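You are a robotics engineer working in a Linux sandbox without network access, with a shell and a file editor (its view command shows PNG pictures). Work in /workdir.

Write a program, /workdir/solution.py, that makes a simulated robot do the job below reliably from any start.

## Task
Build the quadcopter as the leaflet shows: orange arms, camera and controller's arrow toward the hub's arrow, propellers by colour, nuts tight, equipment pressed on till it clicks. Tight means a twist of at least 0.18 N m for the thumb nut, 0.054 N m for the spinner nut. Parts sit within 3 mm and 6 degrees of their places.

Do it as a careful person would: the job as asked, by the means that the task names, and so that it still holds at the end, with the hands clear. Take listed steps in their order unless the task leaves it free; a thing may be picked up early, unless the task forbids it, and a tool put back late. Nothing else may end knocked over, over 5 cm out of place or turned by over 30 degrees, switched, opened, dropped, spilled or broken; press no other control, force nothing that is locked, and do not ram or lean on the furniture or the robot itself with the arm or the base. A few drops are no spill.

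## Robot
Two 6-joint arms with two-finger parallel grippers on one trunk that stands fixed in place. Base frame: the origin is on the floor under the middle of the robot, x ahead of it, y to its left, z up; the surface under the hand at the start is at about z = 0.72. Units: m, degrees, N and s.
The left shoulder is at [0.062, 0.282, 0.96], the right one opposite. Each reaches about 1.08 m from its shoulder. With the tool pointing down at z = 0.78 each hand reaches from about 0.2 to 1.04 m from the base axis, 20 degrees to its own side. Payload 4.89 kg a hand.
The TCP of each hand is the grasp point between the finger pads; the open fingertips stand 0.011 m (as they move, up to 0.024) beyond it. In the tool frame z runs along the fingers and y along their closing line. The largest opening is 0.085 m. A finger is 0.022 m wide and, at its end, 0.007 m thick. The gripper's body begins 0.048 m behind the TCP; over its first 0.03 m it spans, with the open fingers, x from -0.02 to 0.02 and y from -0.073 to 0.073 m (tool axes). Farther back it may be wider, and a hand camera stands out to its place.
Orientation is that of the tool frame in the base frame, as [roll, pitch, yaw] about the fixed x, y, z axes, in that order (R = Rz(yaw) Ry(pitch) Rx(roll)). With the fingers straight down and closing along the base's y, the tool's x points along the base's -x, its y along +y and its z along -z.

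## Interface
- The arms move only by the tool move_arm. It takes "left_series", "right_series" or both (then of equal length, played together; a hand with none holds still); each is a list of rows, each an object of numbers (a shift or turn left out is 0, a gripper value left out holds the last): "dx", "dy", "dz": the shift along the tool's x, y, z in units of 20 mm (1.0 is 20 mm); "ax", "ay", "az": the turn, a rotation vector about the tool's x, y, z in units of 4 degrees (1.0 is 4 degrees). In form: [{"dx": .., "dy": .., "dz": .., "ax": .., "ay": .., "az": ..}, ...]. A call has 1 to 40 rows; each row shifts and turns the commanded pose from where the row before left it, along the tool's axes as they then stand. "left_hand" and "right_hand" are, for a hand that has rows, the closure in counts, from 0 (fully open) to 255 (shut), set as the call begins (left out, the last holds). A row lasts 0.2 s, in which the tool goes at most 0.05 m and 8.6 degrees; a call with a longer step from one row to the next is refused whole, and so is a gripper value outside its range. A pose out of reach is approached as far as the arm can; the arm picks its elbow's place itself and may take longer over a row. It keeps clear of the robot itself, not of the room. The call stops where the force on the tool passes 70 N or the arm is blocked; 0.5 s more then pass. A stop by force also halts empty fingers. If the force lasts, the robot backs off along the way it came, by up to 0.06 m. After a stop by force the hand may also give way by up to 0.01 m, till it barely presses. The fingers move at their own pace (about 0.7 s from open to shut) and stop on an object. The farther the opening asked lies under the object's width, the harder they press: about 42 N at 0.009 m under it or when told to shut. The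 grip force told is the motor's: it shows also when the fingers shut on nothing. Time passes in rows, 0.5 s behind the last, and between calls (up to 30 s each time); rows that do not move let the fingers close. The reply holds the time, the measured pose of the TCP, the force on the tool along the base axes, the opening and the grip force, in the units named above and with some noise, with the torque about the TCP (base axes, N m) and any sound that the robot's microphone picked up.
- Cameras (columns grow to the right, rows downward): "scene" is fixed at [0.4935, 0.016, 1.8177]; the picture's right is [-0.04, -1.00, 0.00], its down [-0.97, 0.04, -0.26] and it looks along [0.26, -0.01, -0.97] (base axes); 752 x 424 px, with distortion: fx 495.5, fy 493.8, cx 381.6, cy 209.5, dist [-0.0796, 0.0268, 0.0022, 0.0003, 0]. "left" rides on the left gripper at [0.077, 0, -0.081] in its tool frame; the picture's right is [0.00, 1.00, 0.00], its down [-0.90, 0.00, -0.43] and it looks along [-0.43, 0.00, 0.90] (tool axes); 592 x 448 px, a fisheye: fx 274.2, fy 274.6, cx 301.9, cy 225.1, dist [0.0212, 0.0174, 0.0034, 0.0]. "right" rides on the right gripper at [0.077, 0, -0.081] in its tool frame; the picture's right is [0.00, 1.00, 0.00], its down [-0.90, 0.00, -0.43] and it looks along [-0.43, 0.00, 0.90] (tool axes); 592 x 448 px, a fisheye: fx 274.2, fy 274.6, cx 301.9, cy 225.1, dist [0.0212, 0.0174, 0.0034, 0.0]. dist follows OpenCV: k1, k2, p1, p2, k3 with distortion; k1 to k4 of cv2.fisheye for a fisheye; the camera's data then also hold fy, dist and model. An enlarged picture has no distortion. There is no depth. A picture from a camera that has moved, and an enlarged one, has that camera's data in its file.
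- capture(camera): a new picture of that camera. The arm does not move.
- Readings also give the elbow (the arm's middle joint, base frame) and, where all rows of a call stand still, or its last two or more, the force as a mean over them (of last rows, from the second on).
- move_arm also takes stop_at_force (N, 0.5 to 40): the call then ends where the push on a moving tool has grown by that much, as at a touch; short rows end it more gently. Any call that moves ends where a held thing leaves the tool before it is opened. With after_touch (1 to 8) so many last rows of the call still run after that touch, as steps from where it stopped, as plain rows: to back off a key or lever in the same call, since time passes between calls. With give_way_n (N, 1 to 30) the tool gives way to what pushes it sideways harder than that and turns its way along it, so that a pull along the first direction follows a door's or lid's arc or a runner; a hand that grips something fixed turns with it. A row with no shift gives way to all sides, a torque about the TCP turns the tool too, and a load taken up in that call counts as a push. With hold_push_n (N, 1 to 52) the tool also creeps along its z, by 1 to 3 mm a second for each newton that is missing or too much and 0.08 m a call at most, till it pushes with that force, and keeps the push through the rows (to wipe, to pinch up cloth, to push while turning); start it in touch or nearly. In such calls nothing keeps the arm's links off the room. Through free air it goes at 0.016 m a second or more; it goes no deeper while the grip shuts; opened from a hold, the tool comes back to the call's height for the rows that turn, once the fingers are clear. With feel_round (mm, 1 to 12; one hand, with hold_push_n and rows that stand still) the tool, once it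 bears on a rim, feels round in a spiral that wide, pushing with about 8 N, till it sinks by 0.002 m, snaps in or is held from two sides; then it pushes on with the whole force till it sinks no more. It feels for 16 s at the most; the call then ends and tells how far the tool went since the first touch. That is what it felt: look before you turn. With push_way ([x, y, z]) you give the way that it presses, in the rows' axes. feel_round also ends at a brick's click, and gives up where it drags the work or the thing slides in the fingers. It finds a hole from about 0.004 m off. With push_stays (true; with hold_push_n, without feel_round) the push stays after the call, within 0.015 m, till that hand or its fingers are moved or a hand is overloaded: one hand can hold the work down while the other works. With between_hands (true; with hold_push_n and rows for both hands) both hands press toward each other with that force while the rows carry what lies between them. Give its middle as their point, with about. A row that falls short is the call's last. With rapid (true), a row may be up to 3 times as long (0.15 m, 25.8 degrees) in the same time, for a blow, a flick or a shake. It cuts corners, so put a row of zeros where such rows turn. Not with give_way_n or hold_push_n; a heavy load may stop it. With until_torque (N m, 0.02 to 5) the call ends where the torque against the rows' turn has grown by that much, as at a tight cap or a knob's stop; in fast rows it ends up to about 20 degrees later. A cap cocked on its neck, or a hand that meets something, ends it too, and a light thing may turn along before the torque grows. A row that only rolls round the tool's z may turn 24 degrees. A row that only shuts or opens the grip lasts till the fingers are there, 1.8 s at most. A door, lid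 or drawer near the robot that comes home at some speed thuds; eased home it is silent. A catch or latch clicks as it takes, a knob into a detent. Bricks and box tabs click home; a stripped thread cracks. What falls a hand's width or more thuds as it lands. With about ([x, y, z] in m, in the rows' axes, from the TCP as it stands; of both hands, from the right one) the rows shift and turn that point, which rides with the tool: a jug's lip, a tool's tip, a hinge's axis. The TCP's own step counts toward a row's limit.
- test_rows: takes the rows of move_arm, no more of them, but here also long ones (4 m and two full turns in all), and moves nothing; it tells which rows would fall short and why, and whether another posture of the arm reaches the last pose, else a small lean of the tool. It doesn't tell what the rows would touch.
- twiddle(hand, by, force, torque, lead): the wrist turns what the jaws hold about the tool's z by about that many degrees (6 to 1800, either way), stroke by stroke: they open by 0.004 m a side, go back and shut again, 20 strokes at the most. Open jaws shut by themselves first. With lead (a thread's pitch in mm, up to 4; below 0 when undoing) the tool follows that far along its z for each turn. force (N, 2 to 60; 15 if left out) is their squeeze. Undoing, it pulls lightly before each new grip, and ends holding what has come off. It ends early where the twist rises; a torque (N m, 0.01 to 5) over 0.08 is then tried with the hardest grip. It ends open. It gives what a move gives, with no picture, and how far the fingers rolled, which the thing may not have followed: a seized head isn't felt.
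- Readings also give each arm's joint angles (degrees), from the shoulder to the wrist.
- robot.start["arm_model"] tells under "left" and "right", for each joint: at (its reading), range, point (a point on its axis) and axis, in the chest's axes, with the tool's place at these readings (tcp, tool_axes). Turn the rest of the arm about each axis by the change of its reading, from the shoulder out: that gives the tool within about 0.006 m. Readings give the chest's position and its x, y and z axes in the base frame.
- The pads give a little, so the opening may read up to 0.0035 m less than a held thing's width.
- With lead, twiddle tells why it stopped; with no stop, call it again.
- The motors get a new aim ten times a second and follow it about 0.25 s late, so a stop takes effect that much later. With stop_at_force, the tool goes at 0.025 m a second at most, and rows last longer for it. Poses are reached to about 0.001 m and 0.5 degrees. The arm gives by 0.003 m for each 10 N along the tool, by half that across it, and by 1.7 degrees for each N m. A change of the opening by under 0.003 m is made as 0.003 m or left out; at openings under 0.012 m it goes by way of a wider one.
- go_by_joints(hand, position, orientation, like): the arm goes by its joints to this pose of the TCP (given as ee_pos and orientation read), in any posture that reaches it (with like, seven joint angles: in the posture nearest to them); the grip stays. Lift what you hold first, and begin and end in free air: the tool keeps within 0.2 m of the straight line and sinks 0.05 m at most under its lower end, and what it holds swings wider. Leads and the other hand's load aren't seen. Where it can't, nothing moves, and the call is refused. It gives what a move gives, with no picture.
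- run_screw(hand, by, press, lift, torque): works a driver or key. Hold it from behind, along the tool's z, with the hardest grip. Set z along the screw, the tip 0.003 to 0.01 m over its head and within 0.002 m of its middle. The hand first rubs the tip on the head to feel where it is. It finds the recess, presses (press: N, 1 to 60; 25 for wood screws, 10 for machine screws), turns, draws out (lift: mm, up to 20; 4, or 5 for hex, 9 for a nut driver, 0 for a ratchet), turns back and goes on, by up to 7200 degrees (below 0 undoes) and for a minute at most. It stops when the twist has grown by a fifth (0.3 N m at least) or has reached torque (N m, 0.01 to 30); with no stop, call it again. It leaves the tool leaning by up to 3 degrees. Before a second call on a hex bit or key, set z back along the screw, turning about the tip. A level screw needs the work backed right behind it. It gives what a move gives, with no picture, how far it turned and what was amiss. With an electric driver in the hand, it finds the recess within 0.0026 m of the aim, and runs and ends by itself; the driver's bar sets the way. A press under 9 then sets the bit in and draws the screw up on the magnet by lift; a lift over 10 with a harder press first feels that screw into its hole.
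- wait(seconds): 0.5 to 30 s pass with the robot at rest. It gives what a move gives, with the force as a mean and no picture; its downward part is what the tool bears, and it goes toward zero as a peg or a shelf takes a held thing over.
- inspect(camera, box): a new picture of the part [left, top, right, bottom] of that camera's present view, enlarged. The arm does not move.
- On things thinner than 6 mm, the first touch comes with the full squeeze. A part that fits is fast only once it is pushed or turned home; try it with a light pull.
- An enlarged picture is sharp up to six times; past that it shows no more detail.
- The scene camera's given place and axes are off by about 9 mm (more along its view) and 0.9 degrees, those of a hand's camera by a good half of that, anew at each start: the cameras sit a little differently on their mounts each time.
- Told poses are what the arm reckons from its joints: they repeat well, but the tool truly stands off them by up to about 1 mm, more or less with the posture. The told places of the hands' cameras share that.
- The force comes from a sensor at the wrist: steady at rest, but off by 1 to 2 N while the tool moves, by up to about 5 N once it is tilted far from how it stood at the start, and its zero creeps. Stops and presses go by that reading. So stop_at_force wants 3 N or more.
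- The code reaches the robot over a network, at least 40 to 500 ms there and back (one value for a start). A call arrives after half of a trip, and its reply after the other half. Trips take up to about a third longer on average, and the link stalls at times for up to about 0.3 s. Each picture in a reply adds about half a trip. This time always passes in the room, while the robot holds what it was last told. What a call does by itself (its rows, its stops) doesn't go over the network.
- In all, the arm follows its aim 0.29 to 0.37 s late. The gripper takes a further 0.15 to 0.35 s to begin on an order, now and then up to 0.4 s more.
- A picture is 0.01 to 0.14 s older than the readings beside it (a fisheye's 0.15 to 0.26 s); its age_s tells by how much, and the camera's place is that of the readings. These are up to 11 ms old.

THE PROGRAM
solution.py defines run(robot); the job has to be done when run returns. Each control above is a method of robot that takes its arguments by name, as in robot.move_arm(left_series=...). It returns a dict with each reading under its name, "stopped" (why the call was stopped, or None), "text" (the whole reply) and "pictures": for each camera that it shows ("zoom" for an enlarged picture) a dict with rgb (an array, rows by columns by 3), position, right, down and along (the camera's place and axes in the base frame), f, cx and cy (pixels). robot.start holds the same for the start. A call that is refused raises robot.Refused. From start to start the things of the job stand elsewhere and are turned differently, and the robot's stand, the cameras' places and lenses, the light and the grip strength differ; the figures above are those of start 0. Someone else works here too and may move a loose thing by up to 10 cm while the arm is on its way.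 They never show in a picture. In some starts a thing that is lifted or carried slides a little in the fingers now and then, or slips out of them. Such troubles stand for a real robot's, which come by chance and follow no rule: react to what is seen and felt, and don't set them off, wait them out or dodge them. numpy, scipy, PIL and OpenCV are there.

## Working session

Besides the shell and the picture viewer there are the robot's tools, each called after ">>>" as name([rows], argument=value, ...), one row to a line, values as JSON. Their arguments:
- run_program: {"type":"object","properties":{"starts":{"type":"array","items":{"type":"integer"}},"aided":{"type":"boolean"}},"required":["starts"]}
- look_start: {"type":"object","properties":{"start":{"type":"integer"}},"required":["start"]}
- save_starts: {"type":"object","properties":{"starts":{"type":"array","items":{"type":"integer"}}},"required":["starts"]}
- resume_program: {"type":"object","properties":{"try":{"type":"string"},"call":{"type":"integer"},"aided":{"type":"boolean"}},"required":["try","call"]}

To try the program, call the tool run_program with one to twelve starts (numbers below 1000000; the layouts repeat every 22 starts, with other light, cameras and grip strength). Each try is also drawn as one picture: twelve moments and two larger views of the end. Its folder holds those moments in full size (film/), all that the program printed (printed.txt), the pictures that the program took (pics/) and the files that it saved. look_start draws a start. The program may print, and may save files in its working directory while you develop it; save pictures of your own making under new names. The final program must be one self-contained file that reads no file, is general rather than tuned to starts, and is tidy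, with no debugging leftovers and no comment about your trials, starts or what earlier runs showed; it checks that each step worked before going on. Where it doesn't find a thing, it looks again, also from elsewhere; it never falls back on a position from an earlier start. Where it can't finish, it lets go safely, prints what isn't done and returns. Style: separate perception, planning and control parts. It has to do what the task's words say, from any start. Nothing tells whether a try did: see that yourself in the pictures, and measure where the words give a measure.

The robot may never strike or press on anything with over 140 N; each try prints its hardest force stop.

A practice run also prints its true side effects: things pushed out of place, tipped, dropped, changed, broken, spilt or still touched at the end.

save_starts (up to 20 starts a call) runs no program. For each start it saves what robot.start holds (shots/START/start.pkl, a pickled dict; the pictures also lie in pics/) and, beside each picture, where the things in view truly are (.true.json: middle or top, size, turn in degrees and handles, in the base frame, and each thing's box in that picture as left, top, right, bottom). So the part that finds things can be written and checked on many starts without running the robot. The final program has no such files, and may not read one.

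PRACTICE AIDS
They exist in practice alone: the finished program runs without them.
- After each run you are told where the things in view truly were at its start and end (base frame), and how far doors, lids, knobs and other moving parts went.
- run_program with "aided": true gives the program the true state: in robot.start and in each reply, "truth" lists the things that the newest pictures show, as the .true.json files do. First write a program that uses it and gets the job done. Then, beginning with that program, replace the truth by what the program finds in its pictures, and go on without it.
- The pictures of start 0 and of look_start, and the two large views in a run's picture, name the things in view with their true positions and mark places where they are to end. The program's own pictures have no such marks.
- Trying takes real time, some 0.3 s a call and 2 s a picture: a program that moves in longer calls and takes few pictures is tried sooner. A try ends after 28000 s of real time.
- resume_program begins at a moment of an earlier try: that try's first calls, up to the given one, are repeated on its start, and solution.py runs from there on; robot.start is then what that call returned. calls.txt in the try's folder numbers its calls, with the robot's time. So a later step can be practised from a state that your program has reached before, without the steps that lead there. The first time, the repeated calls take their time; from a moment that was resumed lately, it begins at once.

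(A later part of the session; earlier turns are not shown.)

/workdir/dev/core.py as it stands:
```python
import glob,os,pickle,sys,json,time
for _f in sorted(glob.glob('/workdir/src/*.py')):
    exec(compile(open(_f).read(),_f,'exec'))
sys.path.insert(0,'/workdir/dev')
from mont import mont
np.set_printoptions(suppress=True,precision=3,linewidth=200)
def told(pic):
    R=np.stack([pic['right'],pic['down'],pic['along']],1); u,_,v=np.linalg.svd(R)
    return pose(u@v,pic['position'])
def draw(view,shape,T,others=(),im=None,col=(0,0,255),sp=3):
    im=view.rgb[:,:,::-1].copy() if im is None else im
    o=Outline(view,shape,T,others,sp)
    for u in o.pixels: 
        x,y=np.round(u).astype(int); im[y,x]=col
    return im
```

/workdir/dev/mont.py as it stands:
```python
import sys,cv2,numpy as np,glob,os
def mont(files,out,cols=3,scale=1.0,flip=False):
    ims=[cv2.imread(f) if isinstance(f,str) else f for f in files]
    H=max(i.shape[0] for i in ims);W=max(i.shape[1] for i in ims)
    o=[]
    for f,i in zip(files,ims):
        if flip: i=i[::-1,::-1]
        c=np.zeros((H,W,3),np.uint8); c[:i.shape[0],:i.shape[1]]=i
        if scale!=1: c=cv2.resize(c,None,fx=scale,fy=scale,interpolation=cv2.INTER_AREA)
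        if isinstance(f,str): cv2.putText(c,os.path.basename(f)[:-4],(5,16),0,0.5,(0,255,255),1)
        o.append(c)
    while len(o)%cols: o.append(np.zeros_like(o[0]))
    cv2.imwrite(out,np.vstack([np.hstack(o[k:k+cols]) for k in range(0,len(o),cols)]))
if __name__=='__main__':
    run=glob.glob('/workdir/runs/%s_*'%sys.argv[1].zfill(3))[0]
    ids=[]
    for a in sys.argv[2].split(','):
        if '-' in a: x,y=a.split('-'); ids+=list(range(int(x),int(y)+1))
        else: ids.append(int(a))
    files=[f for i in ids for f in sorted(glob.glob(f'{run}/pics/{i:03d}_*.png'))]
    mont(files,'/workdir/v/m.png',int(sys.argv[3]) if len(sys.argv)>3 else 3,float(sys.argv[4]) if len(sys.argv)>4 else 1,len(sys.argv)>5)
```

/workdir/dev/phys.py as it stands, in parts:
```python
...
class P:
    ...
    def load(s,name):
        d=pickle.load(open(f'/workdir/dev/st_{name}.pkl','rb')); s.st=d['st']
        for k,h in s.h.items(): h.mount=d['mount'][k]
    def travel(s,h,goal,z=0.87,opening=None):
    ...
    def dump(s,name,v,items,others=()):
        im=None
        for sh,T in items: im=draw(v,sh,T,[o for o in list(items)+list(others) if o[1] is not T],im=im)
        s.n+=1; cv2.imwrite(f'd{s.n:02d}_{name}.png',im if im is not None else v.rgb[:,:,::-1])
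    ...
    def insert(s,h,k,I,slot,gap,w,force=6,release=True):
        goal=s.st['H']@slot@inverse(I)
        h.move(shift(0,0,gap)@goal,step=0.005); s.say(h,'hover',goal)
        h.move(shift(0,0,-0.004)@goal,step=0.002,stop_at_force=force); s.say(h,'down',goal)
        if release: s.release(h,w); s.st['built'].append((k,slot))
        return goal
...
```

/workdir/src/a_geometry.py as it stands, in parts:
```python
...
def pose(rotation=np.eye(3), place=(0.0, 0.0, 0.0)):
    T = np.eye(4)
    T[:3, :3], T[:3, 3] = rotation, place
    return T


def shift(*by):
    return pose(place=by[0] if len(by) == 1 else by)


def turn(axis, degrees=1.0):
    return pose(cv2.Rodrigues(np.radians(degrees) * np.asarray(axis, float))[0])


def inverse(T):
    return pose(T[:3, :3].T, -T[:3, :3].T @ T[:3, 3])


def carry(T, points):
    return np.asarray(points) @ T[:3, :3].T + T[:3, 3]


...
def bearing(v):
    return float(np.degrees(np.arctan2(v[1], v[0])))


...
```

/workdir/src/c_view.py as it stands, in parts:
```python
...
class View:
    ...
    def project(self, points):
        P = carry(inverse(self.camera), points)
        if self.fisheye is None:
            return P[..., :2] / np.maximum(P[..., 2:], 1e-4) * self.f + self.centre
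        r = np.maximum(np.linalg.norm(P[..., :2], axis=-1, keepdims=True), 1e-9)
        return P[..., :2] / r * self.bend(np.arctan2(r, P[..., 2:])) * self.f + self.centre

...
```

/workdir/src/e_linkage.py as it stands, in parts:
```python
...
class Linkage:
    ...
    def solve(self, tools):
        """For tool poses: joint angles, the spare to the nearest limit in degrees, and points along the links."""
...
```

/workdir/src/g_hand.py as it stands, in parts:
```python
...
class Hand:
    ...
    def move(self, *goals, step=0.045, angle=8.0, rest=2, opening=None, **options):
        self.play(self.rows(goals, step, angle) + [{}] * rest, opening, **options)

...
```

```bash
cd /workdir; cut -c1-220 runs/015_start6/printed.txt | head -44; python3 -c "
import sys,glob; sys.path.insert(0,'dev'); from mont import mont
f=sorted(glob.glob('runs/015_start6/d*.png')); mont(f,'v/m.png',5,0.55)"
```

```text
   tw 0.08 [ 0.  -0.1  0.1] F [ 0.2  0.2 -0.6] T [-0.03  0.05  0.01] w 0.0261 the twist at the wrist rose to the torque asked for ['fingers rolled: 1.0', 'strokes: 2']
   tw 0.1 [ 0.2 -0.4  0.2] F [0.4 0.2 0. ] T [-0.02  0.08  0.01] w 0.0261 the twist at the wrist rose to the torque asked for ['fingers rolled: 1.0', 'strokes: 2']
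   tw 0.13 [ 0.2 -0.5  0.3] F [ 0.2 -0.2 -0.1] T [0.04 0.06 0.01] w 0.0261 the twist at the wrist rose to the torque asked for ['fingers rolled: 0.0', 'strokes: 2']
   tw 0.17 [ 0.2 -0.7  0.2] F [ 0.4 -0.1 -0.3] T [0.01 0.09 0.02] w 0.0264 the twist at the wrist rose to the torque asked for ['fingers rolled: 1.0', 'strokes: 2']
   tw 0.22 [ 0.2 -0.9  0.2] F [ 0.9  0.7 -0.2] T [-0.1   0.15  0.01] w 0.0264 the twist at the wrist rose to the torque asked for ['fingers rolled: 1.0', 'strokes: 2']
   tw 0.3 [-2.  -2.   0.2] F [0.8 0.5 0. ] T [-0.06  0.15  0.01] w 0.0276  ['fingers rolled: 120.0', 'strokes: 2']
[(np.float64(0.27), -165), (np.float64(0.21), -170), (np.float64(0.15), -147), (np.float64(0.13), 16), (np.float64(0.12), 3), (np.float64(0.1), 60), (np.float64(0.1), -60), (np.float64(0.09), -15)]
   at [-0.115 -0.954 -0.113] F [ 4.4 -0.2  1.3] T [0.   0.69 0.14] w 0.0345  []
   grip [-0.215 -0.854  0.087] F [4.2 0.7 1.4] T [-0.09  0.65  0.08] w 0.018  []
put 3.491097632678958 [-18.949  59.247  68.265  72.504  54.911  22.306]
   put [ 0.308  0.242 -0.17 ] F [-4.6 -1.7  2.2] T [-0.04 -0.38 -0.59] w 0.018 stopped in row 10 (right hand): the force on the tool changed by as mu []
 locate spinner [ 0.68 -0.33  0.72] -6.012298322741492 q 0.32
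 grip spinner 0.0177 err [-0.116  0.164 -0.353] [1.  0.3 0.2]
 align spinner inhand [0.06  0.122 0.084] [-0.001 -0.252  0.001] q 0.48 arm [-0.468  0.073  0.009] [-0.025  0.008 -0.005] q 0.48
   hover [-0.396 -0.152 10.822] F [0.5 0.2 0.3] T [-0.02  0.1   0.03] w 0.0177  []
   down [ 0.104 -0.052  4.622] F [ 0.9 -0.2  0.5] T [0.06 0.11 0.03] w 0.0177 stopped in row 5 (right hand): the force on the tool changed by as muc []
SAVED nut2on call 33
   turn 144 j 171.9 [-0.596 -0.652  4.422] F [-2.  -1.   0.7] T [-0.03  0.22  0.03] w 0.0177  []
   turn 336 j 172.2 [-0.196  0.148  3.222] F [ 0.6 -0.2  2.9] T [-0.02  0.13  0.02] w 0.0177  []
   turn 336 j 172.0 [-0.196 -0.052  1.622] F [ 0.6  0.5 -0.1] T [-0.02  0.11  0.01] w 0.018  []
   turn 312 j 148.2 [-0.296 -0.052  0.422] F [0.5 0.1 2.2] T [-0.1   0.11  0.02] w 0.0168  []
   turn 336 j 172.2 [-0.196  0.148 -0.978] F [ 0.1 -0.8  2.9] T [0.04 0.13 0.02] w 0.0168  []
   turn 336 j 171.9 [-0.196  0.148 -2.078] F [0.4 0.1 2.7] T [0.09 0.15 0.02] w 0.018  []
   turn 336 j 172.1 [-0.096 -0.252 -3.578] F [0.4 0.  2.3] T [-0.02  0.1   0.04] w 0.0168  []
   turn 336 j -145.3 [-0.396  0.148 -3.978] F [ 1.  -0.2  1. ] T [-0.04  0.14 -0.02] w 0.0171 stopped in row 3 (right hand): the torque grew by the amount asked; th []
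   rest [-0.396  0.148 -3.978] F [1.4 0.5 0.8] T [-0.12  0.17  0.01] w 0.0171  []
[(np.float64(0.33), 6), (np.float64(0.17), 8), (np.float64(0.06), 35), (np.float64(0.06), -18), (np.float64(0.03), 179), (np.float64(0.03), -141), (np.float64(0.03), 161), (np.float64(0.03), -159)]
   at [-0.809  0.178 -0.57 ] F [6.3 0.6 1.3] T [-0.09  0.87  0.05] w 0.0471  []
   grip [-0.809  0.178 -0.57 ] F [6.3 0.4 1.2] T [-0.06  0.87  0.07] w 0.0315  []
put 3.833603207570866 [  5.017  49.504 107.664 187.617 121.14   41.244]
   put [-0.606  0.141  0.128] F [ 5.6  2.5 -0.3] T [-0.26  0.62 -0.51] w 0.0315 stopped in row 11 (right hand): the force on the tool changed by as mu []
   at [-0.788 -0.312 -0.858] F [-3.8 -1.1  0.5] T [ 0.08 -0.46 -0.27] w 0.0468  []
   grip [-0.788 -0.312 -0.858] F [-3.6 -1.3  0.5] T [ 0.1  -0.44 -0.27] w 0.0315  []
put 4.682919360834598 [-10.918  51.372  71.699  83.591  66.829  25.631]
   put [-0.211  0.211  1.496] F [-4.3 -1.   0.9] T [ 0.09 -0.45 -0.36] w 0.0315 stopped in row 9 (right hand): the force on the tool changed by as muc []
 locate mast [ 0.68 -0.3   0.72] -3.909312801954184 q 0.37
 grip mast 0.0315 err [ 0.194  0.217 -0.115] [ 1.  -0.1  0.3]
 align mast inhand [ 0.03   0.325 -0.026] [-0.156 -0.076 -0.137] q 0.42 asm [ 0.204 -1.424 -0.102] [ 0.01   0.001 -1.072] q 0.43
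   hover [-0.386  0.261 14.247] F [ 1.4  0.4 -0.2] T [-0.06  0.23  0.01] w 0.0315  []
   down [ 0.114 -0.039  0.847] F [ 1.  -0.1  0.6] T [-0.01  0.13  0.02] w 0.0315 stopped in row 10 (right hand): the force on the tool changed by as mu []
SAVED maston call 100
   press [ 0.114 -0.039  0.747] F [0.7 0.  2.8] T [-0.06  0.15  0.01] w 0.0315  []
   press [0.314 0.061 0.747] F [ 0.2 -0.6  5.5] T [-0.03  0.17  0.02] w 0.0315  []
   press [0.414 0.061 0.647] F [-0.3 -0.8  8.1] T [-0.08  0.2   0.01] w 0.0315  []
```

View /workdir/v/m.png

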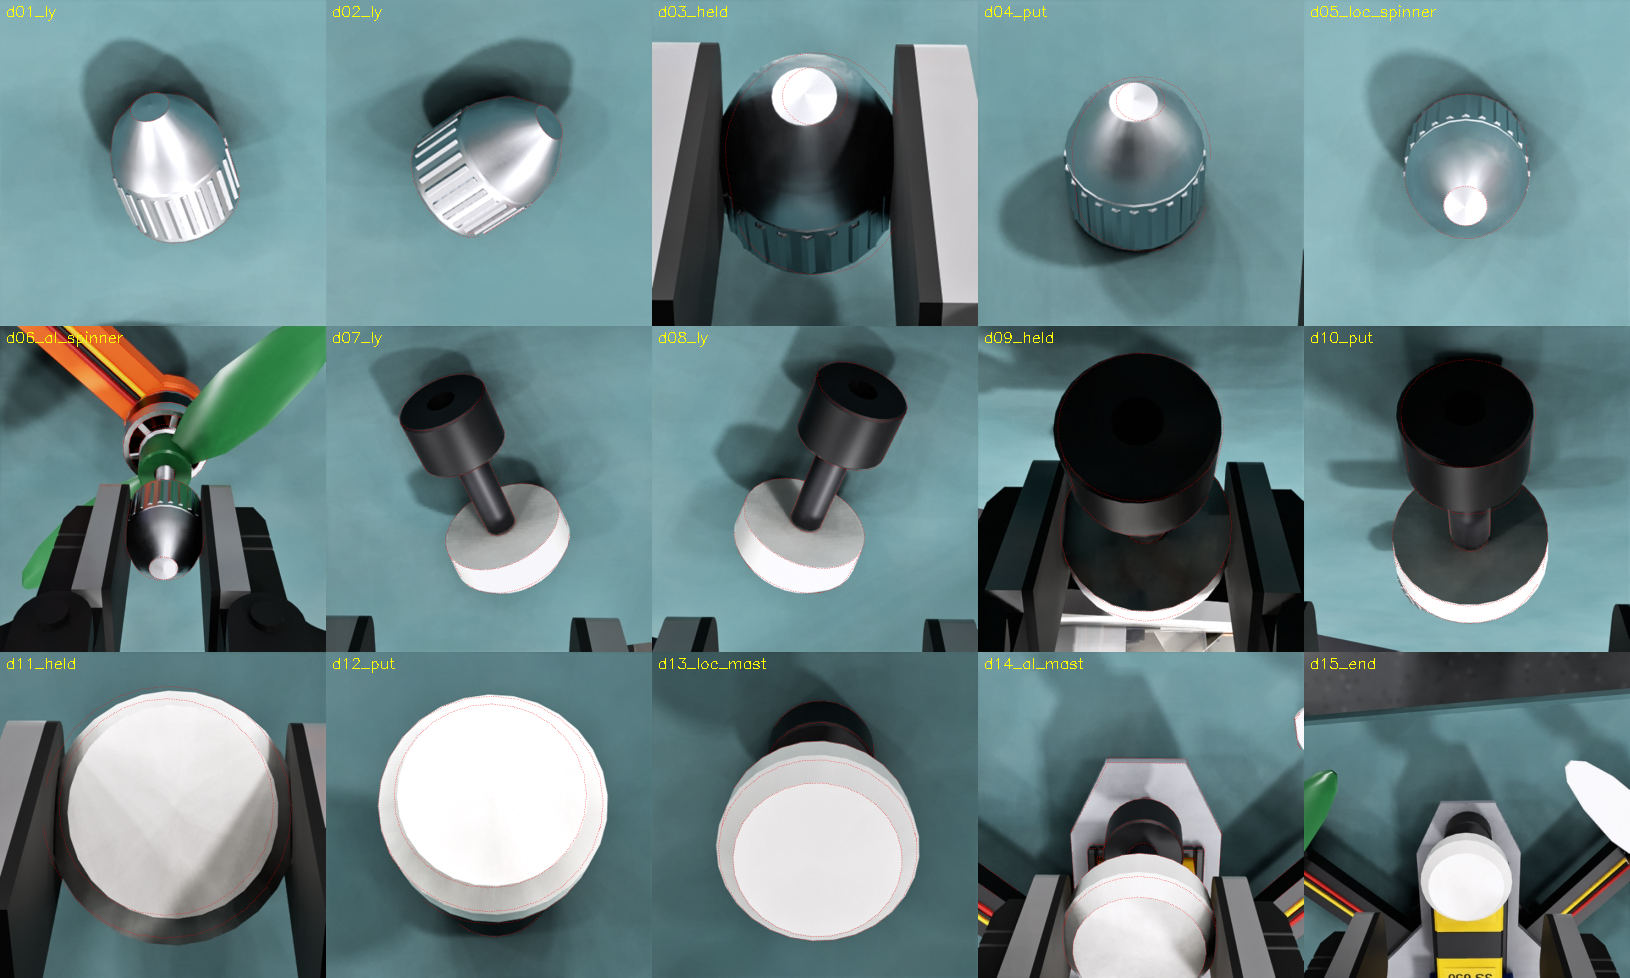

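```bash
cd /workdir
cat > solution.py <<'E'
import sys; sys.path.insert(0,'/workdir/dev')
from phys import *
def run(robot):
    p=P(robot); log=[]
    def keep(tag,h,r): log.append(dict(tag=tag,hand=h.side,pic=next(iter(r['pictures'].values())),pose=h.pose.copy(),opening=h.opening))
    hub=[t for t in robot.start['truth'] if 'hub' in t['name']][0]; c=np.array([*hub['centre'][:2],0.74])
    park=lambda h:shift(0.45,0.42 if h.side=='left' else -0.42,1.0)@DOWN
    p.travel(p.h['right'],park(p.h['right']))
    for h,s in ((p.h['left'],1),(p.h['right'],-1)):
        for x,y,t in ((0.50,.33,0),(0.74,.36,0),(0.82,.36,22),(0.76,.10,8),(0.52,.08,0)):
            h.move(shift(x,y*s,1.0)@turn(Y,-t)@DOWN); keep('survey',h,robot.capture(camera=h.side))
        for yaw,t in ((0,25),(-60,20),(-120,0),(0,-15),(120,0),(60,20)):
            for k in (1,0.75,0.5):
                C=shift(c)@turn(Z,yaw*k)@turn(Y,-t)@DOWN@pose(CAMERA_MOUNT[:3,:3])@shift(0,0,-0.21); G=C@inverse(CAMERA_MOUNT)
                if h.linkage.solve(G)[1][0]>0 and C[0,3]<0.87: break
            else: continue
            p.travel(h,G,z=0.8); px=h.lens.project(carry(inverse(h.camera),c)); r=95
            keep('hub',h,robot.inspect(camera=h.side,box=[int(px[0]-r),int(px[1]-r),int(px[0]+r),int(px[1]+r)]))
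        p.travel(h,park(h),z=0.95)
    pickle.dump(dict(log=log,truth=robot.start['truth'],start={k:v for k,v in robot.start.items()}),open('log.pkl','wb'))
E
python3 -c "import solution"
```

```text
(no output)
```

>>> run_program(starts=[0,1,3,5,8,9,10,11,12,13,15,18], aided=true)

```text
start 0: the program ran to its end; ended at 49 s after 39 calls; force stops 0; side effects: none; picture: runs/016_start0/film.png
truly, at the start (base frame, m): quadcopter hub middle [0.869, 0.019, 0.743], turned 16.0 degrees; motor arm middle [0.671, 0.03, 0.748], turned 26.0 degrees; motor arm middle [0.773, 0.333, 0.755], turned 179.0 degrees; motor arm middle [0.645, 0.163, 0.748], turned -59.0 degrees; motor arm middle [0.773, 0.393, 0.755], turned 179.0 degrees; top deck middle [0.988, 0.333, 0.74], turned -63.0 degrees; small propeller middle [0.661, -0.05, 0.725], turned 17.0 degrees; small propeller middle [0.677, -0.354, 0.725], turned -172.0 degrees; small propeller middle [0.725, -0.296, 0.725], turned 14.0 degrees; small propeller middle [0.777, -0.449, 0.725], turned 163.0 degrees; thumb nut middle [0.977, -0.026, 0.726], turned -40.0 degrees; flight controller middle [0.905, -0.121, 0.727], turned 93.0 degrees; small battery middle [0.695, -0.211, 0.731], turned -56.0 degrees; nose camera middle [0.983, -0.277, 0.731], turned 128.0 degrees; snap canopy middle [0.93, -0.202, 0.734], turned -93.0 degrees; compass mast middle [1.118, -0.336, 0.734], turned -178.0 degrees
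truly, at the end (base frame, m): quadcopter hub middle [0.869, 0.019, 0.743], turned 16.0 degrees; motor arm middle [0.671, 0.03, 0.748], turned 26.0 degrees; motor arm middle [0.773, 0.333, 0.755], turned 179.0 degrees; motor arm middle [0.645, 0.163, 0.748], turned -59.0 degrees; motor arm middle [0.773, 0.393, 0.755], turned 179.0 degrees; top deck middle [0.988, 0.333, 0.74], turned -63.0 degrees; small propeller middle [0.661, -0.05, 0.725], turned 17.0 degrees; small propeller middle [0.677, -0.354, 0.725], turned -172.0 degrees; small propeller middle [0.725, -0.296, 0.725], turned 14.0 degrees; small propeller middle [0.777, -0.449, 0.725], turned 163.0 degrees; thumb nut middle [0.977, -0.026, 0.726], turned -40.0 degrees; flight controller middle [0.905, -0.121, 0.727], turned 93.0 degrees; small battery middle [0.695, -0.211, 0.731], turned -56.0 degrees; nose camera middle [0.983, -0.277, 0.731], turned 128.0 degrees; snap canopy middle [0.93, -0.202, 0.734], turned -93.0 degrees; compass mast middle [1.118, -0.336, 0.734], turned -178.0 degrees

start 1: the program ran to its end; ended at 59 s after 37 calls; force stops 0; side effects: none; picture: runs/016_start1/film.png
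truly, at the start (base frame, m): quadcopter hub middle [0.879, -0.162, 0.743], turned -142.0 degrees; motor arm middle [0.859, 0.021, 0.748], turned 20.0 degrees; motor arm middle [0.75, 0.22, 0.748], turned 8.0 degrees; motor arm middle [0.636, 0.061, 0.748], turned 34.0 degrees; motor arm middle [0.762, 0.316, 0.748], turned -157.0 degrees; top deck middle [0.998, 0.317, 0.736], turned -123.0 degrees; small propeller middle [0.719, -0.288, 0.725], turned -11.0 degrees; small propeller middle [0.636, -0.376, 0.725], turned -6.0 degrees; small propeller middle [0.803, -0.366, 0.725], turned 4.0 degrees; small propeller middle [0.634, -0.505, 0.725], turned -143.0 degrees; thumb nut middle [0.95, -0.048, 0.726], turned -11.0 degrees; flight controller middle [0.964, -0.329, 0.727], turned -117.0 degrees; small battery middle [0.719, -0.205, 0.731], turned 23.0 degrees; nose camera middle [1.037, -0.321, 0.731], turned 44.0 degrees; snap canopy middle [1.042, -0.508, 0.734], turned -118.0 degrees; compass mast middle [0.725, -0.078, 0.734], turned -49.0 degrees
truly, at the end (base frame, m): quadcopter hub middle [0.879, -0.162, 0.743], turned -142.0 degrees; motor arm middle [0.859, 0.021, 0.748], turned 20.0 degrees; motor arm middle [0.75, 0.22, 0.748], turned 8.0 degrees; motor arm middle [0.636, 0.061, 0.748], turned 34.0 degrees; motor arm middle [0.762, 0.316, 0.748], turned -157.0 degrees; top deck middle [0.998, 0.317, 0.736], turned -123.0 degrees; small propeller middle [0.719, -0.288, 0.725], turned -11.0 degrees; small propeller middle [0.636, -0.376, 0.725], turned -6.0 degrees; small propeller middle [0.803, -0.366, 0.725], turned 4.0 degrees; small propeller middle [0.634, -0.505, 0.725], turned -143.0 degrees; thumb nut middle [0.95, -0.048, 0.726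], turned -11.0 degrees; flight controller middle [0.964, -0.329, 0.727], turned -117.0 degrees; small battery middle [0.719, -0.205, 0.731], turned 23.0 degrees; nose camera middle [1.037, -0.321, 0.731], turned 44.0 degrees; snap canopy middle [1.042, -0.508, 0.734], turned -118.0 degrees; compass mast middle [0.725, -0.078, 0.734], turned -49.0 degrees

start 3: the program crashed; ended at 43 s after 30 calls; force stops 0; side effects: none; picture: runs/016_start3/film.png
truly, at the start (base frame, m): quadcopter hub middle [0.785, -0.181, 0.743], turned 85.0 degrees; motor arm middle [0.663, -0.134, 0.748], turned 104.0 degrees; motor arm middle [0.655, 0.149, 0.755], turned -157.0 degrees; motor arm middle [0.679, 0.094, 0.755], turned -157.0 degrees; motor arm middle [0.632, 0.204, 0.755], turned -157.0 degrees; top deck middle [0.876, 0.24, 0.736], turned 9.0 degrees; small propeller middle [0.673, -0.335, 0.725], turned 32.0 degrees; small propeller middle [0.698, -0.458, 0.725], turned 4.0 degrees; small propeller middle [0.691, -0.42, 0.725], turned 0.0 degrees; small propeller middle [0.643, -0.552, 0.725], turned 19.0 degrees; thumb nut middle [0.826, 0.021, 0.726], turned 6.0 degrees; flight controller middle [0.878, -0.365, 0.727], turned 72.0 degrees; small battery middle [0.865, -0.302, 0.731], turned -111.0 degrees; nose camera middle [0.953, -0.471, 0.731], turned 173.0 degrees; snap canopy middle [0.884, -0.587, 0.734], turned -61.0 degrees; compass mast middle [0.814, -0.463, 0.734], turned 49.0 degrees
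truly, at the end (base frame, m): quadcopter hub middle [0.785, -0.181, 0.743], turned 85.0 degrees; motor arm middle [0.663, -0.134, 0.748], turned 104.0 degrees; motor arm middle [0.655, 0.149, 0.755], turned -157.0 degrees; motor arm middle [0.679, 0.094, 0.755], turned -157.0 degrees; motor arm middle [0.632, 0.204, 0.755], turned -157.0 degrees; top deck middle [0.876, 0.24, 0.736], turned 9.0 degrees; small propeller middle [0.673, -0.335, 0.725], turned 32.0 degrees; small propeller middle [0.698, -0.458, 0.725], turned 4.0 degrees; small propeller middle [0.691, -0.42, 0.725], turned 0.0 degrees; small propeller middle [0.643, -0.552, 0.725], turned 19.0 degrees; thumb nut middle [0.826, 0.021, 0.726], turned 6.0 degrees; flight controller middle [0.878, -0.365, 0.727], turned 72.0 degrees; small battery middle [0.865, -0.302, 0.731], turned -111.0 degrees; nose camera middle [0.953, -0.471, 0.731], turned 173.0 degrees; snap canopy middle [0.884, -0.587, 0.734], turned -61.0 degrees; compass mast middle [0.814, -0.463, 0.734], turned 49.0 degrees
Traceback (most recent call last):
  File "solution.py", line 18, in run
    keep('hub',h,robot.inspect(camera=h.side,box=[int(px[0]-r),int(px[1]-r),int(px[0]+r),int(px[1]+r)]))
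                 ~~~~~~~~~~~~~^^^^^^^^^^^^^^^^^^^^^^^^^^^^^^^^^^^^^^^^^^^^^^^^^^^^^^^^^^^^^^^^^^^^^^^^^
Refused: -19 is not a number from 0 to 448

start 5: the program ran to its end; ended at 84 s after 47 calls; force stops 0; side effects: none; picture: runs/016_start5/film.png
truly, at the start (base frame, m): quadcopter hub middle [0.745, 0.022, 0.743], turned 122.0 degrees; motor arm middle [0.642, 0.146, 0.748], turned 174.0 degrees; motor arm middle [0.7, 0.326, 0.748], turned 4.0 degrees; motor arm middle [0.667, 0.258, 0.748], turned -3.0 degrees; motor arm middle [0.537, 0.338, 0.748], turned -89.0 degrees; top deck middle [0.921, 0.352, 0.74], turned 169.0 degrees; small propeller middle [0.812, -0.141, 0.725], turned -97.0 degrees; small propeller middle [0.817, -0.241, 0.725], turned 10.0 degrees; small propeller middle [0.57, -0.284, 0.725], turned -64.0 degrees; small propeller middle [0.726, -0.291, 0.725], turned 2.0 degrees; thumb nut middle [0.858, 0.052, 0.726], turned -88.0 degrees; flight controller middle [0.899, -0.011, 0.727], turned 139.0 degrees; small battery middle [0.98, -0.371, 0.731], turned -81.0 degrees; nose camera middle [1.014, -0.3, 0.731], turned -111.0 degrees; snap canopy middle [0.803, -0.442, 0.734], turned 101.0 degrees; compass mast middle [0.89, 0.163, 0.734], turned 71.0 degrees
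truly, at the end (base frame, m): quadcopter hub middle [0.745, 0.022, 0.743], turned 122.0 degrees; motor arm middle [0.642, 0.146, 0.748], turned 174.0 degrees; motor arm middle [0.7, 0.326, 0.748], turned 4.0 degrees; motor arm middle [0.667, 0.258, 0.748], turned -3.0 degrees; motor arm middle [0.537, 0.338, 0.748], turned -89.0 degrees; top deck middle [0.921, 0.352, 0.74], turned 169.0 degrees; small propeller middle [0.812, -0.141, 0.725], turned -97.0 degrees; small propeller middle [0.817, -0.241, 0.725], turned 10.0 degrees; small propeller middle [0.57, -0.284, 0.725], turned -64.0 degrees; small propeller middle [0.726, -0.291, 0.725], turned 2.0 degrees; thumb nut middle [0.858, 0.052, 0.726], turned -88.0 degrees; flight controller middle [0.899, -0.011, 0.727], turned 139.0 degrees; small battery middle [0.98, -0.371, 0.731], turned -81.0 degrees; nose camera middle [1.014, -0.3, 0.731], turned -111.0 degrees; snap canopy middle [0.803, -0.442, 0.734], turned 101.0 degrees; compass mast middle [0.89, 0.163, 0.734], turned 71.0 degrees

start 8: the program ran to its end; ended at 86 s after 45 calls; force stops 0; side effects: none; picture: runs/016_start8/film.png
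truly, at the start (base frame, m): quadcopter hub middle [0.724, 0.126, 0.743], turned -132.0 degrees; motor arm middle [0.743, 0.252, 0.755], turned 176.0 degrees; motor arm middle [0.751, 0.371, 0.755], turned 176.0 degrees; motor arm middle [0.524, 0.237, 0.748], turned 71.0 degrees; motor arm middle [0.642, 0.503, 0.748], turned -136.0 degrees; top deck middle [0.994, 0.373, 0.737], turned -87.0 degrees; small propeller middle [0.689, -0.108, 0.725], turned 151.0 degrees; small propeller middle [0.824, -0.213, 0.725], turned -3.0 degrees; small propeller middle [0.666, -0.237, 0.725], turned -82.0 degrees; small propeller middle [0.771, -0.331, 0.725], turned 54.0 degrees; thumb nut middle [0.916, 0.21, 0.726], turned 106.0 degrees; flight controller middle [0.835, -0.004, 0.727], turned -86.0 degrees; small battery middle [0.618, -0.363, 0.731], turned 21.0 degrees; nose camera middle [0.917, -0.285, 0.731], turned 150.0 degrees; snap canopy middle [0.949, -0.145, 0.734], turned -3.0 degrees; compass mast middle [0.864, -0.077, 0.734], turned 171.0 degrees
truly, at the end (base frame, m): quadcopter hub middle [0.724, 0.126, 0.743], turned -132.0 degrees; motor arm middle [0.743, 0.252, 0.755], turned 176.0 degrees; motor arm middle [0.751, 0.371, 0.755], turned 176.0 degrees; motor arm middle [0.524, 0.237, 0.748], turned 71.0 degrees; motor arm middle [0.642, 0.503, 0.748], turned -136.0 degrees; top deck middle [0.994, 0.373, 0.737], turned -87.0 degrees; small propeller middle [0.689, -0.108, 0.725], turned 151.0 degrees; small propeller middle [0.824, -0.213, 0.725], turned -3.0 degrees; small propeller middle [0.666, -0.237, 0.725], turned -82.0 degrees; small propeller middle [0.771, -0.331, 0.725], turned 54.0 degrees; thumb nut middle [0.916, 0.21, 0.726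], turned 106.0 degrees; flight controller middle [0.835, -0.004, 0.727], turned -86.0 degrees; small battery middle [0.618, -0.363, 0.731], turned 21.0 degrees; nose camera middle [0.917, -0.285, 0.731], turned 150.0 degrees; snap canopy middle [0.949, -0.145, 0.734], turned -3.0 degrees; compass mast middle [0.864, -0.077, 0.734], turned 171.0 degrees

start 9: the program ran to its end; ended at 85 s after 46 calls; force stops 0; side effects: none; picture: runs/016_start9/film.png
truly, at the start (base frame, m): quadcopter hub middle [0.709, -0.125, 0.743], turned 65.0 degrees; motor arm middle [0.647, -0.005, 0.748], turned -177.0 degrees; motor arm middle [0.51, 0.282, 0.748], turned -38.0 degrees; motor arm middle [0.638, 0.137, 0.748], turned -3.0 degrees; motor arm middle [0.701, 0.305, 0.755], turned 180.0 degrees; top deck middle [0.903, 0.337, 0.736], turned -65.0 degrees; small propeller middle [0.557, -0.2, 0.725], turned -115.0 degrees; small propeller middle [0.597, -0.414, 0.725], turned 167.0 degrees; small propeller middle [0.783, -0.264, 0.725], turned -25.0 degrees; small propeller middle [0.771, -0.533, 0.725], turned -144.0 degrees; thumb nut middle [0.841, 0.058, 0.726], turned -95.0 degrees; flight controller middle [0.882, -0.238, 0.727], turned 177.0 degrees; small battery middle [0.858, -0.038, 0.731], turned 13.0 degrees; nose camera middle [1.04, -0.373, 0.731], turned -138.0 degrees; snap canopy middle [0.966, -0.474, 0.734], turned -128.0 degrees; compass mast middle [0.686, 0.066, 0.734], turned -95.0 degrees
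truly, at the end (base frame, m): quadcopter hub middle [0.709, -0.125, 0.743], turned 65.0 degrees; motor arm middle [0.647, -0.005, 0.748], turned -177.0 degrees; motor arm middle [0.51, 0.282, 0.748], turned -38.0 degrees; motor arm middle [0.638, 0.137, 0.748], turned -3.0 degrees; motor arm middle [0.701, 0.305, 0.755], turned 180.0 degrees; top deck middle [0.903, 0.337, 0.736], turned -65.0 degrees; small propeller middle [0.557, -0.2, 0.725], turned -115.0 degrees; small propeller middle [0.597, -0.414, 0.725], turned 167.0 degrees; small propeller middle [0.783, -0.264, 0.725], turned -25.0 degrees; small propeller middle [0.771, -0.533, 0.725], turned -144.0 degrees; thumb nut middle [0.841, 0.058, 0.726], turned -95.0 degrees; flight controller middle [0.882, -0.238, 0.727], turned 177.0 degrees; small battery middle [0.858, -0.038, 0.731], turned 13.0 degrees; nose camera middle [1.04, -0.373, 0.731], turned -138.0 degrees; snap canopy middle [0.966, -0.474, 0.734], turned -128.0 degrees; compass mast middle [0.686, 0.066, 0.734], turned -95.0 degrees

start 10: the program ran to its end; ended at 99 s after 46 calls; force stops 0; side effects: none; picture: runs/016_start10/film.png
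truly, at the start (base frame, m): quadcopter hub middle [0.755, 0.069, 0.743], turned 43.0 degrees; motor arm middle [0.551, 0.171, 0.748], turned 26.0 degrees; motor arm middle [0.714, 0.373, 0.755], turned 179.0 degrees; motor arm middle [0.713, 0.313, 0.755], turned 179.0 degrees; motor arm middle [0.554, 0.304, 0.748], turned -73.0 degrees; top deck middle [0.919, 0.312, 0.74], turned -155.0 degrees; small propeller middle [0.681, -0.141, 0.725], turned 81.0 degrees; small propeller middle [0.554, -0.292, 0.725], turned -56.0 degrees; small propeller middle [0.706, -0.248, 0.725], turned -1.0 degrees; small propeller middle [0.811, -0.415, 0.725], turned 176.0 degrees; thumb nut middle [0.816, -0.045, 0.726], turned 98.0 degrees; flight controller middle [0.889, -0.099, 0.727], turned -131.0 degrees; small battery middle [0.796, -0.13, 0.731], turned 23.0 degrees; nose camera middle [0.883, -0.267, 0.731], turned -124.0 degrees; snap canopy middle [0.687, -0.33, 0.734], turned -12.0 degrees; compass mast middle [0.957, -0.341, 0.734], turned -14.0 degrees
truly, at the end (base frame, m): quadcopter hub middle [0.755, 0.069, 0.743], turned 43.0 degrees; motor arm middle [0.551, 0.171, 0.748], turned 26.0 degrees; motor arm middle [0.714, 0.373, 0.755], turned 179.0 degrees; motor arm middle [0.713, 0.313, 0.755], turned 179.0 degrees; motor arm middle [0.554, 0.304, 0.748], turned -73.0 degrees; top deck middle [0.919, 0.312, 0.74], turned -155.0 degrees; small propeller middle [0.681, -0.141, 0.725], turned 81.0 degrees; small propeller middle [0.554, -0.292, 0.725], turned -56.0 degrees; small propeller middle [0.706, -0.248, 0.725], turned -1.0 degrees; small propeller middle [0.811, -0.415, 0.725], turned 176.0 degrees; thumb nut middle [0.816, -0.045, 0.726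], turned 98.0 degrees; flight controller middle [0.889, -0.099, 0.727], turned -131.0 degrees; small battery middle [0.796, -0.13, 0.731], turned 23.0 degrees; nose camera middle [0.883, -0.267, 0.731], turned -124.0 degrees; snap canopy middle [0.687, -0.33, 0.734], turned -12.0 degrees; compass mast middle [0.957, -0.341, 0.734], turned -14.0 degrees

start 11: the program ran to its end; ended at 88 s after 45 calls; force stops 0; side effects: none; picture: runs/016_start11/film.png
truly, at the start (base frame, m): quadcopter hub middle [0.773, 0.046, 0.743], turned 72.0 degrees; motor arm middle [0.695, 0.172, 0.748], turned 161.0 degrees; motor arm middle [0.681, 0.422, 0.748], turned -85.0 degrees; motor arm middle [0.78, 0.288, 0.755], turned 178.0 degrees; motor arm middle [0.785, 0.408, 0.755], turned 178.0 degrees; top deck middle [1.015, 0.356, 0.736], turned 79.0 degrees; small propeller middle [0.641, -0.045, 0.725], turned -120.0 degrees; small propeller middle [0.637, -0.194, 0.725], turned 162.0 degrees; small propeller middle [0.686, -0.278, 0.725], turned 28.0 degrees; small propeller middle [0.624, -0.426, 0.725], turned 37.0 degrees; thumb nut middle [0.944, 0.086, 0.726], turned 86.0 degrees; flight controller middle [0.796, -0.075, 0.727], turned -160.0 degrees; small battery middle [0.986, -0.315, 0.731], turned 149.0 degrees; nose camera middle [0.874, -0.281, 0.731], turned -98.0 degrees; snap canopy middle [0.982, -0.426, 0.734], turned -148.0 degrees; compass mast middle [0.944, -0.097, 0.734], turned 7.0 degrees
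truly, at the end (base frame, m): quadcopter hub middle [0.773, 0.046, 0.743], turned 72.0 degrees; motor arm middle [0.695, 0.172, 0.748], turned 161.0 degrees; motor arm middle [0.681, 0.422, 0.748], turned -85.0 degrees; motor arm middle [0.78, 0.288, 0.755], turned 178.0 degrees; motor arm middle [0.785, 0.408, 0.755], turned 178.0 degrees; top deck middle [1.015, 0.356, 0.736], turned 79.0 degrees; small propeller middle [0.641, -0.045, 0.725], turned -120.0 degrees; small propeller middle [0.637, -0.194, 0.725], turned 162.0 degrees; small propeller middle [0.686, -0.278, 0.725], turned 28.0 degrees; small propeller middle [0.624, -0.426, 0.725], turned 37.0 degrees; thumb nut middle [0.944, 0.086, 0.726], turned 86.0 degrees; flight controller middle [0.796, -0.075, 0.727], turned -160.0 degrees; small battery middle [0.986, -0.315, 0.731], turned 149.0 degrees; nose camera middle [0.874, -0.281, 0.731], turned -98.0 degrees; snap canopy middle [0.982, -0.426, 0.734], turned -148.0 degrees; compass mast middle [0.944, -0.097, 0.734], turned 7.0 degrees

start 12: the program ran to its end; ended at 61 s after 37 calls; force stops 0; side effects: none; picture: runs/016_start12/film.png
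truly, at the start (base frame, m): quadcopter hub middle [0.874, -0.12, 0.743], turned -75.0 degrees; motor arm middle [0.767, 0.062, 0.748], turned 89.0 degrees; motor arm middle [0.732, 0.266, 0.748], turned 177.0 degrees; motor arm middle [0.724, 0.194, 0.748], turned -11.0 degrees; motor arm middle [0.574, 0.323, 0.748], turned -22.0 degrees; top deck middle [1.072, 0.212, 0.731], turned -93.0 degrees; small propeller middle [0.771, -0.241, 0.725], turned -2.0 degrees; small propeller middle [0.818, -0.407, 0.725], turned -4.0 degrees; small propeller middle [0.867, -0.31, 0.725], turned 22.0 degrees; small propeller middle [0.794, -0.45, 0.725], turned 0.0 degrees; thumb nut middle [0.878, 0.058, 0.726], turned -125.0 degrees; flight controller middle [0.99, -0.215, 0.727], turned 131.0 degrees; small battery middle [0.68, -0.569, 0.731], turned -76.0 degrees; nose camera middle [1.043, -0.37, 0.731], turned -5.0 degrees; snap canopy middle [0.872, -0.556, 0.734], turned 117.0 degrees; compass mast middle [0.971, -0.004, 0.734], turned -112.0 degrees
truly, at the end (base frame, m): quadcopter hub middle [0.874, -0.12, 0.743], turned -75.0 degrees; motor arm middle [0.767, 0.062, 0.748], turned 89.0 degrees; motor arm middle [0.732, 0.266, 0.748], turned 177.0 degrees; motor arm middle [0.724, 0.194, 0.748], turned -11.0 degrees; motor arm middle [0.574, 0.323, 0.748], turned -22.0 degrees; top deck middle [1.072, 0.212, 0.731], turned -93.0 degrees; small propeller middle [0.771, -0.241, 0.725], turned -2.0 degrees; small propeller middle [0.818, -0.407, 0.725], turned -4.0 degrees; small propeller middle [0.867, -0.31, 0.725], turned 22.0 degrees; small propeller middle [0.794, -0.45, 0.725], turned 0.0 degrees; thumb nut middle [0.878, 0.058, 0.726], turned -125.0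 degrees; flight controller middle [0.99, -0.215, 0.727], turned 131.0 degrees; small battery middle [0.68, -0.569, 0.731], turned -76.0 degrees; nose camera middle [1.043, -0.37, 0.731], turned -5.0 degrees; snap canopy middle [0.872, -0.556, 0.734], turned 117.0 degrees; compass mast middle [0.971, -0.004, 0.734], turned -112.0 degrees

start 13: the program ran to its end; ended at 83 s after 45 calls; force stops 0; side effects: none; picture: runs/016_start13/film.png
truly, at the start (base frame, m): quadcopter hub middle [0.777, -0.073, 0.743], turned -93.0 degrees; motor arm middle [0.631, 0.004, 0.748], turned 26.0 degrees; motor arm middle [0.762, 0.235, 0.755], turned -177.0 degrees; motor arm middle [0.765, 0.175, 0.755], turned -177.0 degrees; motor arm middle [0.759, 0.295, 0.755], turned -177.0 degrees; top deck middle [0.903, 0.153, 0.74], turned 178.0 degrees; small propeller middle [0.825, -0.224, 0.725], turned 173.0 degrees; small propeller middle [0.737, -0.415, 0.725], turned -17.0 degrees; small propeller middle [0.703, -0.317, 0.725], turned 180.0 degrees; small propeller middle [0.729, -0.488, 0.725], turned -7.0 degrees; thumb nut middle [0.891, -0.106, 0.726], turned -20.0 degrees; flight controller middle [0.943, -0.326, 0.727], turned -89.0 degrees; small battery middle [1.087, -0.465, 0.731], turned -139.0 degrees; nose camera middle [1.028, -0.435, 0.731], turned -177.0 degrees; snap canopy middle [0.956, -0.55, 0.734], turned -120.0 degrees; compass mast middle [0.817, -0.289, 0.734], turned 2.0 degrees
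truly, at the end (base frame, m): quadcopter hub middle [0.777, -0.073, 0.743], turned -93.0 degrees; motor arm middle [0.631, 0.004, 0.748], turned 26.0 degrees; motor arm middle [0.762, 0.235, 0.755], turned -177.0 degrees; motor arm middle [0.765, 0.175, 0.755], turned -177.0 degrees; motor arm middle [0.759, 0.295, 0.755], turned -177.0 degrees; top deck middle [0.903, 0.153, 0.74], turned 178.0 degrees; small propeller middle [0.825, -0.224, 0.725], turned 173.0 degrees; small propeller middle [0.737, -0.415, 0.725], turned -17.0 degrees; small propeller middle [0.703, -0.317, 0.725], turned 180.0 degrees; small propeller middle [0.729, -0.488, 0.725], turned -7.0 degrees; thumb nut middle [0.891, -0.106, 0.726], turned -20.0 degrees; flight controller middle [0.943, -0.326, 0.727], turned -89.0 degrees; small battery middle [1.087, -0.465, 0.731], turned -139.0 degrees; nose camera middle [1.028, -0.435, 0.731], turned -177.0 degrees; snap canopy middle [0.956, -0.55, 0.734], turned -120.0 degrees; compass mast middle [0.817, -0.289, 0.734], turned 2.0 degrees

start 15: the program ran to its end; ended at 60 s after 37 calls; force stops 0; side effects: none; picture: runs/016_start15/film.png
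truly, at the start (base frame, m): quadcopter hub middle [0.884, -0.154, 0.743], turned 81.0 degrees; motor arm middle [0.738, -0.058, 0.748], turned 88.0 degrees; motor arm middle [0.801, 0.195, 0.755], turned 180.0 degrees; motor arm middle [0.801, 0.135, 0.755], turned 180.0 degrees; motor arm middle [0.666, 0.285, 0.748], turned -78.0 degrees; top deck middle [1.046, 0.238, 0.74], turned -138.0 degrees; small propeller middle [0.714, -0.302, 0.725], turned 21.0 degrees; small propeller middle [0.761, -0.481, 0.725], turned -20.0 degrees; small propeller middle [0.707, -0.385, 0.725], turned -3.0 degrees; small propeller middle [0.642, -0.499, 0.725], turned 64.0 degrees; thumb nut middle [0.867, -0.049, 0.726], turned 149.0 degrees; flight controller middle [0.929, -0.266, 0.727], turned -26.0 degrees; small battery middle [0.836, -0.563, 0.731], turned -7.0 degrees; nose camera middle [0.962, -0.506, 0.731], turned 6.0 degrees; snap canopy middle [1.071, -0.532, 0.734], turned -30.0 degrees; compass mast middle [0.626, -0.219, 0.734], turned -93.0 degrees
truly, at the end (base frame, m): quadcopter hub middle [0.884, -0.154, 0.743], turned 81.0 degrees; motor arm middle [0.738, -0.058, 0.748], turned 88.0 degrees; motor arm middle [0.801, 0.195, 0.755], turned 180.0 degrees; motor arm middle [0.801, 0.135, 0.755], turned 180.0 degrees; motor arm middle [0.666, 0.285, 0.748], turned -78.0 degrees; top deck middle [1.046, 0.238, 0.74], turned -138.0 degrees; small propeller middle [0.714, -0.302, 0.725], turned 21.0 degrees; small propeller middle [0.761, -0.481, 0.725], turned -20.0 degrees; small propeller middle [0.707, -0.385, 0.725], turned -3.0 degrees; small propeller middle [0.642, -0.499, 0.725], turned 64.0 degrees; thumb nut middle [0.867, -0.049, 0.726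], turned 149.0 degrees; flight controller middle [0.929, -0.266, 0.727], turned -26.0 degrees; small battery middle [0.836, -0.563, 0.731], turned -7.0 degrees; nose camera middle [0.962, -0.506, 0.731], turned 6.0 degrees; snap canopy middle [1.071, -0.532, 0.734], turned -30.0 degrees; compass mast middle [0.626, -0.219, 0.734], turned -93.0 degrees

start 18: the program ran to its end; ended at 67 s after 41 calls; force stops 0; side effects: none; picture: runs/016_start18/film.png
truly, at the start (base frame, m): quadcopter hub middle [0.825, -0.125, 0.743], turned -159.0 degrees; motor arm middle [0.688, 0.057, 0.748], turned 66.0 degrees; motor arm middle [0.816, 0.192, 0.755], turned -174.0 degrees; motor arm middle [0.823, 0.133, 0.755], turned -174.0 degrees; motor arm middle [0.596, 0.142, 0.748], turned -73.0 degrees; top deck middle [1.056, 0.256, 0.737], turned 123.0 degrees; small propeller middle [0.752, -0.314, 0.725], turned -17.0 degrees; small propeller middle [0.74, -0.483, 0.725], turned -16.0 degrees; small propeller middle [0.705, -0.376, 0.725], turned 6.0 degrees; small propeller middle [0.732, -0.598, 0.725], turned -66.0 degrees; thumb nut middle [0.823, 0.007, 0.726], turned 12.0 degrees; flight controller middle [0.959, -0.23, 0.727], turned -104.0 degrees; small battery middle [0.888, -0.243, 0.731], turned 172.0 degrees; nose camera middle [0.97, -0.334, 0.731], turned -151.0 degrees; snap canopy middle [1.086, -0.572, 0.734], turned -28.0 degrees; compass mast middle [1.04, -0.452, 0.734], turned 18.0 degrees
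truly, at the end (base frame, m): quadcopter hub middle [0.825, -0.125, 0.743], turned -159.0 degrees; motor arm middle [0.688, 0.057, 0.748], turned 66.0 degrees; motor arm middle [0.816, 0.192, 0.755], turned -174.0 degrees; motor arm middle [0.823, 0.133, 0.755], turned -174.0 degrees; motor arm middle [0.596, 0.142, 0.748], turned -73.0 degrees; top deck middle [1.056, 0.256, 0.737], turned 123.0 degrees; small propeller middle [0.752, -0.314, 0.725], turned -17.0 degrees; small propeller middle [0.74, -0.483, 0.725], turned -16.0 degrees; small propeller middle [0.705, -0.376, 0.725], turned 6.0 degrees; small propeller middle [0.732, -0.598, 0.725], turned -66.0 degrees; thumb nut middle [0.823, 0.007, 0.726], turned 12.0 degrees; flight controller middle [0.959, -0.23, 0.727], turned -104.0 degrees; small battery middle [0.888, -0.243, 0.731], turned 172.0 degrees; nose camera middle [0.97, -0.334, 0.731], turned -151.0 degrees; snap canopy middle [1.086, -0.572, 0.734], turned -28.0 degrees; compass mast middle [1.04, -0.452, 0.734], turned 18.0 degrees
```

```bash
cd /workdir
for s in 0 1 3 5 8 9 10 11 12 13 15 18; do echo $s $(head -c 700 runs/016_start$s/printed.txt | grep -v Trace| head -3); done; cat runs/016_start3/calls.txt | tail -12 | tr '\n' ';'; python3 - <<'E'
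import sys; sys.path.insert(0,'/workdir/dev')
from core import *
D=pickle.load(open('/workdir/runs/016_start0/log.pkl','rb'))
for l in D['log']: print(l['tag'],l['hand'],l['pose'][:3,3],l['pose'][:3,2],round(bearing(-l['pose'][:3,0])))
E
```

```text
0
1
5
8
9
10
11
12
13
15
18
18 30.6 s move_arm;19 32.5 s move_arm;20 32.7 s capture;21 35.4 s move_arm;22 35.6 s capture;23 37.6 s move_arm;24 37.8 s capture;25 39.1 s move_arm;26 39.3 s capture;27 40.5 s move_arm;28 40.8 s capture;29 42.2 s move_arm;survey left [0.5   0.331 1.   ] [ 0.002 -0.002 -1.   ] 0
survey left [0.74  0.359 1.   ] [ 0.    -0.002 -1.   ] 0
survey left [0.82  0.359 1.   ] [ 0.375  0.002 -0.927] 0
survey left [0.76 0.1  1.  ] [ 0.139 -0.    -0.99 ] 0
survey left [0.519 0.08  1.001] [-0.     0.002 -1.   ] 0
hub left [0.811 0.019 0.832] [ 0.423 -0.002 -0.906] 0
hub left [0.844 0.062 0.837] [ 0.169 -0.292 -0.941] -60
hub left [0.869 0.032 0.848] [ 0.002 -0.002 -1.   ] -90
hub left [0.863 0.008 0.849] [-0.002 -0.001 -1.   ] 60
hub left [ 0.845 -0.024  0.837] [ 0.171  0.298 -0.939] 60
survey right [ 0.5  -0.33  1.  ] [ 0.  0. -1.] 0
survey right [ 0.74  -0.359  1.   ] [ 0.002  0.    -1.   ] 0
survey right [ 0.82 -0.36  1.  ] [ 0.376 -0.002 -0.927] 0
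survey right [ 0.774 -0.161  1.003] [ 0.193 -0.001 -0.981] 0
survey right [ 0.519 -0.078  0.999] [-0.002  0.002 -1.   ] 0
hub right [ 0.659 -0.031  0.918] [ 0.201  0.002 -0.98 ] 0
hub right [ 0.659 -0.031  0.918] [ 0.204  0.003 -0.979] 0
hub right [ 0.659 -0.031  0.918] [ 0.204  0.003 -0.979] 0
```

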